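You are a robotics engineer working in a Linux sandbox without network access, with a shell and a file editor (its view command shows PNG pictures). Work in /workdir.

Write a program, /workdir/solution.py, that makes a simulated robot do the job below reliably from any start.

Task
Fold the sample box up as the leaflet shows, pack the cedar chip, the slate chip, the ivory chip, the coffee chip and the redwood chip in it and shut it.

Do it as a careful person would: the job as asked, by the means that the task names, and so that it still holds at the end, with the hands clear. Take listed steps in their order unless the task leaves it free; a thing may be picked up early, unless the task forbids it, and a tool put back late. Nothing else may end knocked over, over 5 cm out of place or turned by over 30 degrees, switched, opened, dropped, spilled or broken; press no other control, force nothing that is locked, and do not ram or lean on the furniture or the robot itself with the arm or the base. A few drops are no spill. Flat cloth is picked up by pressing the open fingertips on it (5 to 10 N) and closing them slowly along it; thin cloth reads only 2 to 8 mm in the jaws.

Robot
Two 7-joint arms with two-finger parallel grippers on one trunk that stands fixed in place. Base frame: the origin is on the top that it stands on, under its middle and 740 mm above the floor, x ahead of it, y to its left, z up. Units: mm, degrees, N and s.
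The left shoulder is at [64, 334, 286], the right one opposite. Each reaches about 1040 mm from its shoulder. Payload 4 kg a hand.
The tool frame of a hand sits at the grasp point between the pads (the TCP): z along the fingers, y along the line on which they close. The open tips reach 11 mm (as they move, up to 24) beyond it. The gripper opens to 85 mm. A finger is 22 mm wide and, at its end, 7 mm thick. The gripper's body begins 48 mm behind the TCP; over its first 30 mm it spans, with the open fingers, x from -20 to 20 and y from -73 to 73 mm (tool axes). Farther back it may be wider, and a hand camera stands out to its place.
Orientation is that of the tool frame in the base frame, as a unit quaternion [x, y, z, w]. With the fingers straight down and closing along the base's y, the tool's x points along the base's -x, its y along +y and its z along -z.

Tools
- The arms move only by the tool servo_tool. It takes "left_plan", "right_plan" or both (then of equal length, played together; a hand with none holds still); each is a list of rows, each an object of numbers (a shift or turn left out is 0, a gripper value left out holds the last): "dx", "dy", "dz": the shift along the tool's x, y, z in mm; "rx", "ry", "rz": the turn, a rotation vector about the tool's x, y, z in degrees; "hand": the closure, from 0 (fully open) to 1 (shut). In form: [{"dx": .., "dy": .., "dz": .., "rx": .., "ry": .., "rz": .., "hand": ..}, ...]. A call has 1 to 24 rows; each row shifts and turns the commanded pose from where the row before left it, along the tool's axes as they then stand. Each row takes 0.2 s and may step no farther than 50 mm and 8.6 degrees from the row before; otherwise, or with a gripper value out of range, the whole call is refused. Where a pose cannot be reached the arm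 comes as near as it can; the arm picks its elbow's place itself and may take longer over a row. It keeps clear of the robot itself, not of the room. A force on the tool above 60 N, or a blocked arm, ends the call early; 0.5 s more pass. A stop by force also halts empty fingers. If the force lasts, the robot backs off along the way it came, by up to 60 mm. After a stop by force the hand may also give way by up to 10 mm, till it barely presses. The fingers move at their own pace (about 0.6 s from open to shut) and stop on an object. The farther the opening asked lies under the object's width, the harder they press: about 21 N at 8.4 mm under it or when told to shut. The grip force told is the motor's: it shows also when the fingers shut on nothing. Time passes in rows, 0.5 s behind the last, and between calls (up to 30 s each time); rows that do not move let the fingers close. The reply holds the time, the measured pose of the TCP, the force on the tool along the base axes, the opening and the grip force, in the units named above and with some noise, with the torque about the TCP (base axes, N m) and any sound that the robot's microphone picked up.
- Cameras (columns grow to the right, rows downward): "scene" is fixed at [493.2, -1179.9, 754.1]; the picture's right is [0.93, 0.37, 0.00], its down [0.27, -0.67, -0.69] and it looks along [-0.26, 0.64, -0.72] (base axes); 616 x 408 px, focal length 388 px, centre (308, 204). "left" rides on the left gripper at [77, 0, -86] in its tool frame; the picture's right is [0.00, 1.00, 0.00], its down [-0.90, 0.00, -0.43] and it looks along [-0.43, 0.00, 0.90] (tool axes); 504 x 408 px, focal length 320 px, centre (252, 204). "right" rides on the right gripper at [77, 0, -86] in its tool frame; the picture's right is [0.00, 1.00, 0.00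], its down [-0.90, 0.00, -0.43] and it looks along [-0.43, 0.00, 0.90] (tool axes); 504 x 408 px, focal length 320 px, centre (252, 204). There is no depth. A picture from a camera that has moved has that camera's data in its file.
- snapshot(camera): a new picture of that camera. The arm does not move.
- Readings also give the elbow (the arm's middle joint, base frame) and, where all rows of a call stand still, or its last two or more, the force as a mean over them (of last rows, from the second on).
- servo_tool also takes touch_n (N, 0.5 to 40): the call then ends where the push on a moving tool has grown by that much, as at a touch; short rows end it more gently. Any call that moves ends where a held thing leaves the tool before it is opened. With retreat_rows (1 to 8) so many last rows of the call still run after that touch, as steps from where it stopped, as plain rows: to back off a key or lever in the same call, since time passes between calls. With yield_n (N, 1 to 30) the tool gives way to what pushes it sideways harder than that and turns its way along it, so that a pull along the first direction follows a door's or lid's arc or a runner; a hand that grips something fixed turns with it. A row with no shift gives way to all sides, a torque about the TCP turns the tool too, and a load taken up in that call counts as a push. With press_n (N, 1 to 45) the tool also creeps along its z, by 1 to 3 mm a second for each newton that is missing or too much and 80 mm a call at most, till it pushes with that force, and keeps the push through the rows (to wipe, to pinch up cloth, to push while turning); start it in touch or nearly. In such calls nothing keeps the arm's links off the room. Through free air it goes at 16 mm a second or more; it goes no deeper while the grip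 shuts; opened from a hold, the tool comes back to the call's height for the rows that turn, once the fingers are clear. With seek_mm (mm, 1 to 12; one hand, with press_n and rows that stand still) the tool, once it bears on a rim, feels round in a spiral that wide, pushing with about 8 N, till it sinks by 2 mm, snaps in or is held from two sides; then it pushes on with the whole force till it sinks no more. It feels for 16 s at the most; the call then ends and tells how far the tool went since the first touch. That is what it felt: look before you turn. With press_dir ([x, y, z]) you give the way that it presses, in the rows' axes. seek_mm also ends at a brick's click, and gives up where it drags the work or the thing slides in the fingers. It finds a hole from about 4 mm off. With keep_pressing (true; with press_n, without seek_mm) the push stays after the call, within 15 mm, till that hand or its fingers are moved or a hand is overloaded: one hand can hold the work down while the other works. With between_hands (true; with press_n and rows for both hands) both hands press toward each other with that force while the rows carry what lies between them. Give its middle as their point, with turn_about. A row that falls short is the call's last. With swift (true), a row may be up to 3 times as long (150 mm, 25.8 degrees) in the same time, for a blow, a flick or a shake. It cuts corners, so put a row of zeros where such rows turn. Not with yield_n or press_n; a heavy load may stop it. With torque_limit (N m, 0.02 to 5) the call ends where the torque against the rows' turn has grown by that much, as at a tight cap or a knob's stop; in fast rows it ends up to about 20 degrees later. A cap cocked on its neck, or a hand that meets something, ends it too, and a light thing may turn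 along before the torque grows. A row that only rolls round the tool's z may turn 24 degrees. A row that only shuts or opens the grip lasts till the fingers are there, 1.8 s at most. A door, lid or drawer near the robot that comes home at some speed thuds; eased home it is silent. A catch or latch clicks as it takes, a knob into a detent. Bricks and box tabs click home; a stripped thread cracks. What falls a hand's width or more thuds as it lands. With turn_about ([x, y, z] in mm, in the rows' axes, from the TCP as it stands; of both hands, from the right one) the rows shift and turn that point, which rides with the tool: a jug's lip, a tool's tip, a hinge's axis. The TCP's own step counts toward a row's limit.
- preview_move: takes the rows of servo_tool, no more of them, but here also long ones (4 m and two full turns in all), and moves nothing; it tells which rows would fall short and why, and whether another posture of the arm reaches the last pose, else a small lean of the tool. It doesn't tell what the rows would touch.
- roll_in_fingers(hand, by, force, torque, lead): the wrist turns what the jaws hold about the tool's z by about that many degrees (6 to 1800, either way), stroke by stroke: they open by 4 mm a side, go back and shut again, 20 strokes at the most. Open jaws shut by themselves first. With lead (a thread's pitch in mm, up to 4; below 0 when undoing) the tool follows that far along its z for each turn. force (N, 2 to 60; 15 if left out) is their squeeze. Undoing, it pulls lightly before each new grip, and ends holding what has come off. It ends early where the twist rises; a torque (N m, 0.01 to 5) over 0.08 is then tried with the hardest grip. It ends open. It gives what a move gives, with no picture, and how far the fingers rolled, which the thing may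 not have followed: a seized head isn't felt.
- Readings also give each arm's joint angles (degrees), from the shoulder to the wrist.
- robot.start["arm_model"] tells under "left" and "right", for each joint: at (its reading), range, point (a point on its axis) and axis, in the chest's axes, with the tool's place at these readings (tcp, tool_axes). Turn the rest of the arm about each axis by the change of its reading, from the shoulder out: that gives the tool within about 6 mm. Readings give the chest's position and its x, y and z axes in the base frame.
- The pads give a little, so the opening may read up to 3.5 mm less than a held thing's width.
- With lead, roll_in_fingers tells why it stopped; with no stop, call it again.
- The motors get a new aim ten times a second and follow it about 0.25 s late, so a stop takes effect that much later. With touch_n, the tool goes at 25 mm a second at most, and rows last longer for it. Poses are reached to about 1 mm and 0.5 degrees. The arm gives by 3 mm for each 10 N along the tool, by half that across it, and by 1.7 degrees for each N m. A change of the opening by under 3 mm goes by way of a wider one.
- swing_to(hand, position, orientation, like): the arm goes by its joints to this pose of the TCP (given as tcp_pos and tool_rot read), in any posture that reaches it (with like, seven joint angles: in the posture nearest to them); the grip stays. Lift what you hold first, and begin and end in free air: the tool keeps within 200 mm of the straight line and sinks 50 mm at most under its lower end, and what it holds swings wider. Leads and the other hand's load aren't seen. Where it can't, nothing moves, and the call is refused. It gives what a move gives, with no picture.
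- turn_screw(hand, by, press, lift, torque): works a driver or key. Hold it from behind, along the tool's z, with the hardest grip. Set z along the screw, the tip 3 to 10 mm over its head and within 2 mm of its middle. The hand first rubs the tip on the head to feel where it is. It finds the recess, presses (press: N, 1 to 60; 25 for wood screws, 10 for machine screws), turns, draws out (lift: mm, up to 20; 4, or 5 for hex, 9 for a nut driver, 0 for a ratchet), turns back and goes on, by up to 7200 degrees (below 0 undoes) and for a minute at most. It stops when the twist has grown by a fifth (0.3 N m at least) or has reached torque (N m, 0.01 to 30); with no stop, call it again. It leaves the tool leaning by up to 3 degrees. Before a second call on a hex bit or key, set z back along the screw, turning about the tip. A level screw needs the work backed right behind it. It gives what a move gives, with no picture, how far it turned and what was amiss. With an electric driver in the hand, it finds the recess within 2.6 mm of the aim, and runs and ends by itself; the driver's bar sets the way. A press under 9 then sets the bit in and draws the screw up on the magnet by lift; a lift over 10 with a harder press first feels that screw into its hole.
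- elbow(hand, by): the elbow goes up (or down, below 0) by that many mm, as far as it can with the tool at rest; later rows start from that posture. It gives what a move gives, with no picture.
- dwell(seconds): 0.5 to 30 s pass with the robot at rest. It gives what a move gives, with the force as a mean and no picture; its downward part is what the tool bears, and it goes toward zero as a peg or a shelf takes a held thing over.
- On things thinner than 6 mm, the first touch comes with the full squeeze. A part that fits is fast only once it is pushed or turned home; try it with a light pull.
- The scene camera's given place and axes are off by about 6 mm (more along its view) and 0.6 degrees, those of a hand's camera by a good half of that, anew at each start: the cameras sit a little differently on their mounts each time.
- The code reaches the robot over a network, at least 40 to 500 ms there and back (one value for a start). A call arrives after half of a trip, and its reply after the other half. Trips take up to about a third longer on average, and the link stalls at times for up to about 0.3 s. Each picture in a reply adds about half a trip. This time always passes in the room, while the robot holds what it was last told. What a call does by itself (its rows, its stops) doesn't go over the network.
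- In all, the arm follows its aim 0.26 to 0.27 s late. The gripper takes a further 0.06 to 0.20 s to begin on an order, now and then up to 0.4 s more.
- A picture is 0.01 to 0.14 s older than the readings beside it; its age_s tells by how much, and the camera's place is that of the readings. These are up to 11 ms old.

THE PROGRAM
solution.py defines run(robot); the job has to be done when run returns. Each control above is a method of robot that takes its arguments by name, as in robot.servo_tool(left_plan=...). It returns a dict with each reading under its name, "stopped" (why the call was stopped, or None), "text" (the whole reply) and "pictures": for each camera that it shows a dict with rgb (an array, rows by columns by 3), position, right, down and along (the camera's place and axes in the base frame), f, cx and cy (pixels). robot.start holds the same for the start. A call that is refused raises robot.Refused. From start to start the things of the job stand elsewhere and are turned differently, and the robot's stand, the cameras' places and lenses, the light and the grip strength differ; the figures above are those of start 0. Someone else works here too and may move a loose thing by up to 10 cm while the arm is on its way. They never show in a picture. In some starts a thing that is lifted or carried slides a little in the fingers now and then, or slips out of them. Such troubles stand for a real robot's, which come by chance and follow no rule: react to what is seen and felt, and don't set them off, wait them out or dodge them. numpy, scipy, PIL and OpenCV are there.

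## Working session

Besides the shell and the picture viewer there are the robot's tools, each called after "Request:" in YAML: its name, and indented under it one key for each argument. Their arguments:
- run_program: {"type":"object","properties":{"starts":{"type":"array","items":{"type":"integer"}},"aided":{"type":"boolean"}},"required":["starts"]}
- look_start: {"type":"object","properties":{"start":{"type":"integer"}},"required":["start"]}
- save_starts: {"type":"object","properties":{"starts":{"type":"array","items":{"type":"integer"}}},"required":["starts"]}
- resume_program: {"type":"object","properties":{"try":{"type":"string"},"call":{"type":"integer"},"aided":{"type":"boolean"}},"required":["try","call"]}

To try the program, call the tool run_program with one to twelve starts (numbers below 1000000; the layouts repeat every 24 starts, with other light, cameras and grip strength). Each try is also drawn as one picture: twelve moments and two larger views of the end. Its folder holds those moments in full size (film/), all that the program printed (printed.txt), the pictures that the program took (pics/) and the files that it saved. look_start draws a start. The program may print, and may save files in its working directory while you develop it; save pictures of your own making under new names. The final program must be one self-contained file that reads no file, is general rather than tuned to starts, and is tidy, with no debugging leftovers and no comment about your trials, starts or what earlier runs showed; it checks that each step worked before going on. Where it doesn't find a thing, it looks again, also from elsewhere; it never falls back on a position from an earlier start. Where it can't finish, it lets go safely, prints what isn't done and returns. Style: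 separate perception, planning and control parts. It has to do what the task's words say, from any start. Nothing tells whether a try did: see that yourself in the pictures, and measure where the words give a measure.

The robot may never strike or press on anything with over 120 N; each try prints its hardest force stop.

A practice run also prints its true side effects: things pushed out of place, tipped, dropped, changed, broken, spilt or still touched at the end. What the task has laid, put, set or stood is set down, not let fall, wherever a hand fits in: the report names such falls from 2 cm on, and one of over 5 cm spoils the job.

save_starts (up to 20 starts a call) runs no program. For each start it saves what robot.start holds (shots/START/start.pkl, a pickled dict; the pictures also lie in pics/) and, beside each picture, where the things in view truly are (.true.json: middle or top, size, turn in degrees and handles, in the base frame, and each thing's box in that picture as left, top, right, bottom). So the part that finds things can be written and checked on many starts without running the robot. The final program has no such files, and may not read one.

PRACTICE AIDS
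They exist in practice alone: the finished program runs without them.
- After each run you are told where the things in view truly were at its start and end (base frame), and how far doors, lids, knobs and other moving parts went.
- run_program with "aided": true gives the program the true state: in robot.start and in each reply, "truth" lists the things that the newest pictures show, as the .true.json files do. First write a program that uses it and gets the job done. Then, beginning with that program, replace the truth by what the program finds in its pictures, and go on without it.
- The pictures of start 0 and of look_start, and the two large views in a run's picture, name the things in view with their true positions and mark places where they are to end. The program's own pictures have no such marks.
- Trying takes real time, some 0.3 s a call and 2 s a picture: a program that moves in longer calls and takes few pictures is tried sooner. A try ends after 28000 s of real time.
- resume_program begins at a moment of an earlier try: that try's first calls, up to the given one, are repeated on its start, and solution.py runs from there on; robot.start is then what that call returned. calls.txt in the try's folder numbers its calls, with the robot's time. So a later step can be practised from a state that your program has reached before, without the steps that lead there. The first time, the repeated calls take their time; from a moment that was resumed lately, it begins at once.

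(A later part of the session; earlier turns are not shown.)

```bash
cd /workdir; ls; cat mk.sh; wc -l src/*.py dev/*.py
```

```text
dev
mk.sh
pics
runs
shots
solution.py
src
start0
#!/bin/bash
cd /workdir; cat src/a_geom.py src/c_plan.py src/d_ctl.py src/x_dev.py dev/g0.py dev/$1.py > solution.py; python -c "import ast;ast.parse(open('solution.py').read())"
  159 src/a_geom.py
  183 src/c_plan.py
  116 src/d_ctl.py
   53 src/x_dev.py
   66 dev/base.py
   30 dev/e1.py
   19 dev/e2.py
   35 dev/e3.py
   39 dev/e4.py
   36 dev/e5.py
   12 dev/e6.py
    8 dev/e7.py
   38 dev/f1.py
   15 dev/f2.py
   17 dev/f3.py
  296 dev/g0.py
   28 dev/g1.py
    5 dev/g2.py
   10 dev/g3.py
   20 dev/m1.py
    8 dev/off.py
   11 dev/sheet.py
   12 dev/view.py
 1216 total
```

```bash
cd /workdir; cat src/a_geom.py src/c_plan.py
```

```text
"""Folds the sample box, packs the five chips and shuts the lid.

Parts: geometry (the blank's net), perception, planning, control, and the job itself.
Lengths are in mm, angles in degrees, forces in N.
"""
import itertools

import cv2
import numpy as np
from scipy.spatial.transform import Rotation

# ======================================================================================
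# Geometry
# ======================================================================================

UP = np.array([0.0, 0.0, 1.0])


class Trouble(Exception):
    """A step could not be planned or did not work."""


def unit(v):
    v = np.asarray(v, float)
    return v / np.maximum(np.linalg.norm(v, axis=-1, keepdims=True), 1e-9)


def dot(a, b):
    return np.sum(a * b, axis=-1)


def turn(axis, degrees):
    return Rotation.from_rotvec(unit(axis) * np.radians(degrees)).as_matrix()


def cosd(degrees):
    return np.cos(np.radians(degrees))


def sind(degrees):
    return np.sin(np.radians(degrees))


def wrap(degrees, period=360.0):
    return (degrees + period / 2) % period - period / 2


def heading(degrees):
    return np.array([cosd(degrees), sind(degrees), 0.0])


def bearing(v):
    return np.degrees(np.arctan2(v[..., 1], v[..., 0]))


def tool_frame(along, closing):
    """Orientation of a hand whose fingers point `along` and close along `closing`."""
    z = unit(along)
    y = unit(closing - z * (closing @ z))
    return np.column_stack([np.cross(y, z), y, z])


def tip_reach(width):
    """How far the fingertips stand out beyond the TCP at this opening."""
    return np.sqrt(57.5 ** 2 - (width / 2 - 5.7) ** 2) - 33.0


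CARD = 3.0
WALL = 48.0
SIDE_X, EAR_Y, END_Y, LID_Y, FLAP_Y, WING_X = 111.5, 83.3, 86.5, 134.4, 297.7, 107.0


def _net():
    """The flat blank: panel -> (parent, point on its crease, direction away from it, outline).

    The origin is the middle of the base, X runs to the right side and Y towards the lid.
    """
    def strip(half, y0, y1):
        return [(-half, y0), (half, y0), (half, y1), (-half, y1)]

    inner = [(109.5, -141.5), (106.5, -186.5), (80, -186.5), (78, -189.3), (48.5, -189.3), (46.5, -186.5)]
    net = {
        "base": (None, (0, 0), (0, 1), strip(SIDE_X, -END_Y, END_Y)),
        "front wall": ("base", (0, -END_Y), (0, -1), strip(SIDE_X, -END_Y, -134.6)),
        "wall top": ("front wall", (0, -134.6), (0, -1), strip(110.0, -134.6, -141.5)),
        "inner wall": ("wall top", (0, -141.5), (0, -1), inner + [(-x, y) for x, y in inner[::-1]]),
        "back wall": ("base", (0, END_Y), (0, 1), strip(SIDE_X, END_Y, LID_Y)),
        "lid": ("back wall", (0, LID_Y), (0, 1), strip(WING_X, LID_Y, FLAP_Y)),
        "lid flap": ("lid", (0, FLAP_Y), (0, 1), [(-102, FLAP_Y), (102, FLAP_Y), (90, 336), (-90, 336)]),
    }
    for word, s in (("right", 1), ("left", -1)):
        def mirrored(points):
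            return [(s * x, y) for x, y in points]

        side = word + " side"
        net[side] = ("base", (s * SIDE_X, 0), (s, 0),
                     mirrored([(SIDE_X, -EAR_Y), (159.5, -EAR_Y), (159.5, EAR_Y), (SIDE_X, EAR_Y)]))
        net[word + " front ear"] = (side, (s * 136, -EAR_Y), (0, -1), mirrored(
            [(114.5, -EAR_Y), (114.5, -142), (147.5, -142), (157.5, -123.5), (157.5, -EAR_Y)]))
        net[word + " back ear"] = (side, (s * 136, EAR_Y), (0, 1), mirrored(
            [(114.5, EAR_Y), (114.5, 137.5), (147.5, 137.5), (157.5, 118.5), (157.5, EAR_Y)]))
        net[word + " lid wing"] = ("lid", (s * WING_X, 225), (s, 0), mirrored(
            [(WING_X, 140), (117, 146), (126, 152), (137, 167), (146.8, 185), (146.5, 275), (WING_X, 290)]))
    return {name: (parent, np.array([*at, CARD / 2]), np.array([*out, 0.0]), np.array(outline, float))
            for name, (parent, at, out, outline) in net.items()}


NET = _net()


class Box:
    """Where the blank lies and how far each of its creases is folded."""

    def __init__(self, origin, yaw, angles=None):
        self.origin = np.array([origin[0], origin[1], 0.0])
        self.yaw = float(yaw)
        self.angles = dict.fromkeys(NET, 0.0) | (angles or {})
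        self.axes = turn(UP, self.yaw)
        self._placed = {None: (self.axes, self.origin)}

    def folded(self, angles):
        return Box(self.origin, self.yaw, self.angles | angles)

    def placement(self, panel):
        """Rotation and shift that take the panel from the flat net to the base frame."""
        if panel not in self._placed:
            parent, at, out, _ = NET[panel]
            rot, shift = self.placement(parent)
            own = turn(np.cross(out, UP), self.angles[panel])
            self._placed[panel] = rot @ own, shift + rot @ (at - own @ at)
        return self._placed[panel]

    def point(self, p, panel=None):
        rot, shift = self.placement(panel)
        return np.asarray(p, float) @ rot.T + shift

    def local(self, p):
        return (np.asarray(p, float) - self.origin) @ self.axes

    def outline(self, panel, height=CARD / 2):
        flat = NET[panel][3]
        return self.point(np.column_stack([flat, np.full(len(flat), height)]), panel)

    def crease(self, panel):
        """A point on the panel's crease, its unfolded direction and the side it folds to."""
        parent, at, out, _ = NET[panel]
        rot = self.placement(parent)[0]
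        return self.point(at, parent), rot @ out, rot @ UP

    def plates(self, without=()):
        """The panels as rectangles (middle, axes, half sizes)."""
        plates = []
        for panel, (_, _, _, flat) in NET.items():
            if panel not in without:
                low, high = flat.min(0), flat.max(0)
                plates.append((self.point([*(low + high) / 2, CARD / 2], panel), self.placement(panel)[0],
                               np.array([*(high - low) / 2, CARD / 2])))
        return plates


# ======================================================================================
# Planning
# ======================================================================================

HANDS = ("left", "right")
UPPER_ARM, FOREARM, WRIST = 420.8, 314.3, 309.5
OPEN = 85.3


def other(hand):
    return HANDS[1 - HANDS.index(hand)]


def hand_spheres(width):
    """Spheres (x, y, z, radius) that cover a hand in its tool frame; the first four are the fingers."""
    y, tip, k = width / 2, tip_reach(width), width / OPEN
    finger = [(0, y + 4, tip - 9, 9), (0, y + 6, tip - 26, 11), (0, y + 18, tip - 49, 16),
              (0, 36 + 26 * k, -42 - 13 * k, 16), (0, 47 + 10 * k, -60 - 20 * k, 16),
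              (0, 18, -68, 21), (58, 18, -152, 26)]
    pairs = [(x, s * y, z, r) for x, y, z, r in finger for s in (1, -1)]
    trunk = [(0, 0, z, 41) for z in (-120, -155, -190, -225)] + [(0, 0, -265, 47), (0, 0, -WRIST, 50)]
    return np.array(pairs + trunk + [(-43, 0, -103, 27), (80, 0, -100, 26)], float)


class Arm:
    """Reach and shape of one arm with its elbow up, for many tool poses at once."""

    def __init__(self, start, hand):
        joints = np.array(start["arm_model"][hand]["point"])
        chest = np.array(start["chest position"])
        self.shoulder = chest + [joints[0][0], joints[0][1], joints[1][2]]
        self.foot = self.shoulder * [1, 1, 0]

    def posture(self, p, rot):
        """Elbow, wrist and the wrist's three joint angles."""
        z = rot[..., 2]
        wrist = p - WRIST * z
        span = np.linalg.norm(wrist - self.shoulder, axis=-1, keepdims=True)
        u = (wrist - self.shoulder) / span
        across = unit(np.cross(UP, u))
        along = np.minimum((UPPER_ARM ** 2 - FOREARM ** 2 + span ** 2) / (2 * span), UPPER_ARM)
        elbow = self.shoulder + along * u + np.sqrt(UPPER_ARM ** 2 - along ** 2) * np.cross(u, across)
        fore = unit(wrist - elbow)
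        bend_axis = unit(np.cross(fore, z))
        zero = np.cross(z, bend_axis)
        twist = np.arctan2(dot(np.cross(across, bend_axis), fore), dot(across, bend_axis))
        bend = np.arccos(np.clip(dot(fore, z), -1, 1))
        roll = np.arctan2(dot(np.cross(zero, rot[..., 0]), z), dot(zero, rot[..., 0]))
        return elbow, wrist, np.degrees([twist, bend, roll])

    def slack(self, p, rot):
        """How far each pose is from the arm's limits, in mm or half degrees; below 0 it is out of reach."""
        _, wrist, (twist, bend, roll) = self.posture(p, rot)
        arm = wrist - self.shoulder
        span = np.linalg.norm(arm, axis=-1)
        return np.min([span - 262, 718 - span, np.hypot(arm[..., 0], arm[..., 1]) - 150,
                       2 * (140 - abs(twist)), 2 * (bend - 14), 2 * (113 - bend), 2 * (168 - abs(roll)),
                       2 * (165 - abs(bearing(arm)))], axis=0)

    def spheres(self, p, rot, width):
        """Centres (pose, sphere, xyz) and radii of the spheres that cover the hand and the arm."""
        hand = hand_spheres(width)
        elbow, wrist, _ = self.posture(p, rot)
        links = [wrist + (elbow - wrist) * t for t in (0.2, 0.4, 0.6, 0.8, 1.0)]
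        links += [elbow + (self.shoulder - elbow) * t for t in (0.2, 0.4, 0.6, 0.8)]
        centres = np.concatenate([p[:, None] + np.einsum("nij,kj->nki", rot, hand[:, :3]), np.stack(links, 1)], 1)
        return centres, np.concatenate([hand[:, 3], [52, 55, 58, 62, 68, 66, 62, 58, 55]])

    def column(self):
        return np.array([self.foot + UP * z for z in np.arange(20, 301, 40)]), np.full(8, 52.0)

    def encode(self, pose):
        """Coordinates in which a straight line between two reachable poses stays reachable."""
        p, rot = pose
        _, wrist, (_, _, roll) = self.posture(p, rot)
        arm = wrist - self.shoulder
        z = turn(UP, -bearing(arm)) @ rot[:, 2]
        lean = unit(z[:2]) * np.degrees(np.arccos(np.clip(-z[2], -1, 1)))
        return np.array([bearing(arm), np.hypot(*arm[:2]), p[2], *lean, roll])

    def decode(self, q):
        azimuth, radius, height, lean, roll = q[:, 0], q[:, 1], q[:, 2], q[:, 3:5], q[:, 5]
        tilt = np.linalg.norm(lean, axis=1)
        swing = Rotation.from_rotvec(np.outer(azimuth, UP), degrees=True)
        z = swing.apply(np.column_stack([unit(lean) * sind(tilt)[:, None], -cosd(tilt)]))
        p = self.foot + swing.apply(np.outer(radius, [1, 0, 0])) + WRIST * z
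        p[:, 2] = height
        x = unit(np.cross(swing.apply([0, 1, 0]), z))
        rot = np.stack([x, np.cross(z, x), z], -1)
        extra = roll - self.posture(p, rot)[2][2]
        return p, rot @ Rotation.from_rotvec(np.outer(extra, UP), degrees=True).as_matrix()


def plate_gap(centres, radii, plates):
    """Least gap between spheres and blocks (middle, axes, half sizes), for each pose."""
    gap = np.full(len(centres), 1e3)
    for middle, axes, half in plates:
        outside = np.maximum(abs((centres - middle) @ axes) - half, 0)
        gap = np.minimum(gap, (np.linalg.norm(outside, axis=-1) - radii).min(1))
    return gap


def sphere_gap(centres, radii, body):
    """Least gap between spheres and a resting body of spheres, for each pose."""
    flat = centres.reshape(-1, 3)
    squared = dot(flat, flat)[:, None] + dot(body[0], body[0]) - 2 * flat @ body[0].T
    gaps = (np.sqrt(np.maximum(squared, 0)) - body[1]).min(1)
    return (gaps.reshape(centres.shape[:2]) - radii).min(1)


def stack(poses):
    return np.array([pose[0] for pose in poses]), np.array([pose[1] for pose in poses])


def lifted(pose, height):
    return pose[0] + UP * height, pose[1]


class Planner:
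    """Picks tool poses and paths that the arms reach without touching anything unasked."""

    def __init__(self, start):
        self.arms = {hand: Arm(start, hand) for hand in HANDS}
        self.blocks = []
        self.rng = np.random.default_rng(0)

    def body(self, hand, pose, width):
        centres, radii = self.arms[hand].spheres(*stack([pose]), width)
        return centres[0], radii

    def margins(self, hand, p, rot, width, plates=(), body=None, touching=False):
        """The least of reach and clearances for each pose; below 0 the pose is not usable.

        With `touching` the fingers are meant to touch the table and the plates.
        """
        arm = self.arms[hand]
        centres, radii = arm.spheres(p, rot, width)
        skip = 4 if touching else 0
        own = len(radii) - 6
        margins = [arm.slack(p, rot),
                   3 * ((centres[:, skip:, 2] - radii[skip:]).min(1) - 5),
                   plate_gap(centres, radii, self.blocks) - 8,
                   3 * (plate_gap(centres[:, skip:], radii[skip:], plates) - (0 if touching else 10)),
                   sphere_gap(centres[:, :own], radii[:own], arm.column()) - 15,
                   sphere_gap(centres, radii, self.arms[other(hand)].column()) - 15]
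        if body is not None:
            margins.append(sphere_gap(centres, radii, body) - 15)
        return np.min(margins, axis=0)

    def route(self, hand, start, goal, width, plates, body):
        """Poses along a free path between two poses in free air."""
        arm = self.arms[hand]
        a, b = arm.encode(start), arm.encode(goal)
        scale = np.array([7.0, 1, 1, 5, 5, 4])
        ends = self.margins(hand, *stack([start, goal]), width, plates, body)
        need = min(0.0, ends.min() - 3)

        def sampled(points):
            legs = [np.linspace(u, v, int(np.linalg.norm((v - u) * scale) / 25) + 2)[1:]
                    for u, v in zip(points, points[1:])]
            return arm.decode(np.concatenate(legs))

        def raised(q, height):
            return np.array([q[0], q[1], max(q[2], height), *q[3:]])

        def detours():
            yield []
            for height in (150, 220, 300, 380):
                yield [raised(a, height), raised(b, height)]
            for spread in np.linspace(0.3, 1.5, 400):
                middle = (a + b) / 2 + self.rng.normal(size=6) * [25, 120, 80, 15, 15, 30] * spread
                middle = raised(middle, 150)
                yield [middle]
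                yield [raised(a + (middle - a) * self.rng.random(6), 120), middle,
                       raised(b + (middle - b) * self.rng.random(6), 120)]

        for via in detours():
            p, rot = sampled([a, *via, b])
            if self.margins(hand, p, rot, width, plates, body).min() >= need:
                return list(zip(p, rot))[:-1] + [goal]
        raise Trouble(f"no free path for the {hand} hand")
```

```bash
cd /workdir; cat src/d_ctl.py src/x_dev.py; cat dev/g2.py
```

```text
# ======================================================================================
# Control
# ======================================================================================

def closure(width):
    return float(np.clip(1 - width / OPEN, 0, 1))


def batches(rows):
    """Splits rows into calls that are short enough and lean the hand only a little each."""
    batch, lean = [], 0.0
    for row in rows:
        batch.append(row)
        lean += np.hypot(row["rx"], row["ry"])
        if len(batch) == 24 or lean > 30:
            yield batch
            batch, lean = [], 0.0
    if batch:
        yield batch


class Hands:
    """Turns poses into servo rows and keeps the latest readings."""

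    def __init__(self, robot):
        self.robot = robot
        self.reading = robot.start
        self.arms = {hand: Arm(robot.start, hand) for hand in HANDS}
        self.aim = {hand: self.pose(hand) for hand in HANDS}

    def note(self, reply):
        if "left_tcp_pos" in reply:
            self.reading = reply
        return reply

    def pose(self, hand):
        return (np.array(self.reading[hand + "_tcp_pos"], float),
                Rotation.from_quat(self.reading[hand + "_tool_rot"]).as_matrix())

    def force(self, hand):
        return np.array(self.reading[hand + "_force"], float)

    def width(self, hand):
        return float(np.clip(self.reading[hand + "_width"], 0, OPEN))

    def picture(self, camera):
        return self.note(self.robot.snapshot(camera=camera))["pictures"][camera]

    def rows(self, hand, poses, step, width):
        """Rows through the poses; a pose may carry the opening as a third item."""
        p, rot = self.aim[hand]
        rows = []
        for q, goal, *opening in poses:
            spin = Rotation.from_matrix(rot.T @ goal).as_rotvec(degrees=True)
            n = int(max(1, np.ceil(np.linalg.norm(q - p) / step), np.ceil(np.linalg.norm(spin) / 8.4)))
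            shift, bit = (q - p) / n, Rotation.from_rotvec(spin / n, degrees=True).as_matrix()
            for _ in range(n):
                rows.append(dict(zip(("dx", "dy", "dz", "rx", "ry", "rz"), map(float, [*rot.T @ shift, *spin / n]))))
                p, rot = p + shift, rot @ bit
            if opening:
                rows[-1]["hand"] = closure(opening[0])
        if width is not None:
            rows[0]["hand"] = closure(width)
        return rows

    def move(self, hand, poses, step=45.0, width=None, **options):
        """Runs the hand through the poses; True if a touch ended the move early."""
        rows = self.rows(hand, poses, step, width)
        for batch in batches(rows):
            reply = self.note(self.robot.servo_tool(**{hand + "_plan": batch}, **options))
            short = "out of reach" in reply["text"] or "short by" in reply["text"]
            if reply["stopped"] or short:
                self.resync(hand)
                if "left the tool" in (reply["stopped"] or ""):
                    self.aim[hand] = self.pose(hand)
                    return self.move(hand, poses[-1:], step, width, **options)
                if short or "touch_n" not in options:
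                    raise Trouble(f"the {hand} hand was stopped: {reply['stopped'] or reply['text'][:300]}")
                return True
            if not options:
                self.keep_elbow_up(hand)
        if options:
            self.resync(hand)
        else:
            self.aim[hand] = poses[-1][:2]
        return False

    def keep_elbow_up(self, hand):
        """The planner counts on a raised elbow, but the arm lets it drift when the hand leans."""
        planned = self.arms[hand].posture(*self.pose(hand))[0]
        elbow = np.array(self.reading[hand + "_elbow"])
        if np.linalg.norm(elbow - planned) > 70:
            self.note(self.robot.elbow(hand=hand, by=float(max(planned[2] - elbow[2], 5))))
            print('elbow',hand,planned,elbow,'->',np.array(self.reading[hand + "_elbow"]),self.reading[hand+'_joint angles'])

    def resync(self, hand):
        """Takes the pose that the arm is told to hold from its measured pose and its give under load."""
        p, rot = self.pose(hand)
        self.aim[hand] = p - rot @ (rot.T @ self.force(hand) * [0.15, 0.15, 0.35]), rot

    def settle(self, hand, pose):
        """Ends a move in free air exactly on the pose."""
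        self.move(hand, [pose] * 2)
        self.aim[hand] = self.pose(hand)
        self.move(hand, [pose] * 2)

    def wait(self, hand, rows=3, width=None):
        self.move(hand, [self.aim[hand]] * rows, width=width)

    def press(self, hand, way, force, poses=None, rows=8, **options):
        """Pushes along `way` with a set force, at rest or through the poses."""
        rot = self.aim[hand][1]
        self.move(hand, poses or [self.aim[hand]] * rows, press_n=float(force),
                  press_dir=[float(v) for v in rot.T @ unit(way)], **options)


np.set_printoptions(suppress=True, precision=1, linewidth=200)
class Dev:
    def __init__(s, robot):
        s.robot=robot; s.H=Hands(robot); s.P=Planner(robot.start); s.T={}; s.sounds=[]
        note=s.H.note
        def n2(rep):
            for t in rep.get('truth',[]) or []: s.T[t['name']]=t
            s.sounds+=[l for l in rep.get('text','').split('\n') if 'sound' in l or 'click' in l]
            return note(rep)
        s.H.note=n2; n2(robot.start)
    def look(s,*cams):
        for c in cams or ('scene',): s.H.picture(c)
        t=s.T['sample box']
        s.box=Box(t['centre'],t['yaw'],{k[11:]:v['now'] for k,v in s.T.items() if 'now' in v})
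        if 'leaflet' in s.T or hasattr(s,'leaf'):
            c,y=(s.T['leaflet']['centre'],s.T['leaflet']['yaw']) if 'leaflet' in s.T else s.leaf
            ax=turn(UP,y); ax=ax if (ax[:,1]@(np.array(c)-s.box.origin))>0 else turn(UP,y+180)
            s.P.blocks=[(np.array(c)-ax[:,1]*21,ax@turn([1,0,0],-30),np.array([215,5,152.]))]
        return s.box
    def say(s,tag,h=None):
        b=s.box; t=s.T['sample box']
        out=[tag,'box',np.array(t['centre']),t['yaw'],t['tilt'],{''.join(w[0] for w in k.split()) if ' ' in k else k:round(v) for k,v in b.angles.items() if abs(v)>0.6 and k not in getattr(s,'quiet',())}]
        if h:
            p,R=s.H.pose(h); w=s.H.width(h)
            out+=['|',h[0],'tip',b.local(p+R[:,2]*tip_reach(w)),'w',w,'F',s.H.force(h)@b.axes]
        print(*out)
    def body(s,h): return s.P.body(h,s.H.pose(h),s.H.width(h))
    def travel(s,h,goal,width=None):
        w=max(s.H.width(h),width or 0)
        path=s.P.route(h,s.H.aim[h],goal,w,s.box.plates(),s.body(other(h)))
        s.H.move(h,path,width=width)
    def best(s,h,cands,width,without=(),avoid=True):
        """cands: (cost,poses,info)"""
        out=[]
        for cost,poses,info in cands:
            m=s.P.margins(h,*stack(poses),width,s.box.plates(without),s.body(other(h)) if avoid else None,True).min()
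            out.append((cost-min(m,15)+(1000 if m<0 else 0),m,poses,info))
        out.sort(key=lambda t:t[0]); print(' best',h,round(out[0][1],1),out[0][3])
        if out[0][1]<-15: raise Trouble('none')
        return out[0][2],out[0][3]
    def hold(s,h,X,Y,force=25,w=60,z=CARD):
        spot=s.box.point([X,Y,z]); az=bearing(spot-s.P.arms[h].shoulder); c=[]
        for d in (-30,-15,0,15,30):
            for pitch in range(0,61,5):
              for flip in (1,-1):
                f=heading(az+d); R=tool_frame(f*sind(pitch)-UP*cosd(pitch),flip*np.cross(UP,f))
                p=spot+UP*11*sind(pitch)-R[:,2]*tip_reach(w)
                c.append((pitch*0.5+abs(d)*0.1+(5 if R[2,0]<0 else 0),[(p+UP*70,R),(p,R)],(d,pitch,flip)))
        (a,b),_=s.best(h,c,w,avoid=False)
        s.travel(h,a,w); s.H.move(h,[lifted(b,4)]); s.H.press(h,-UP,force,keep_pressing=True)
    def release(s,h,up=70):
        s.H.resync(h); a=s.H.aim[h]; s.H.move(h,[lifted(a,12)],step=6); s.H.move(h,[lifted(a,up)]*2); s.H.aim[h]=s.H.pose(h)
def run(robot):
    D=Dev(robot); H=D.H; D.leaf=([-96,-612,133],87); D.look('scene','right','left'); D.quiet=['front wall','wall top','inner wall','left side','right side','left front ear','right front ear','left back ear','right back ear']
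    tilt(D,'right','left side',Box((250,-500),195),1,66)
    for n in ('left lid wing','right lid wing','lid flap'):
        D.look(); crimp(D,'right',n)
```

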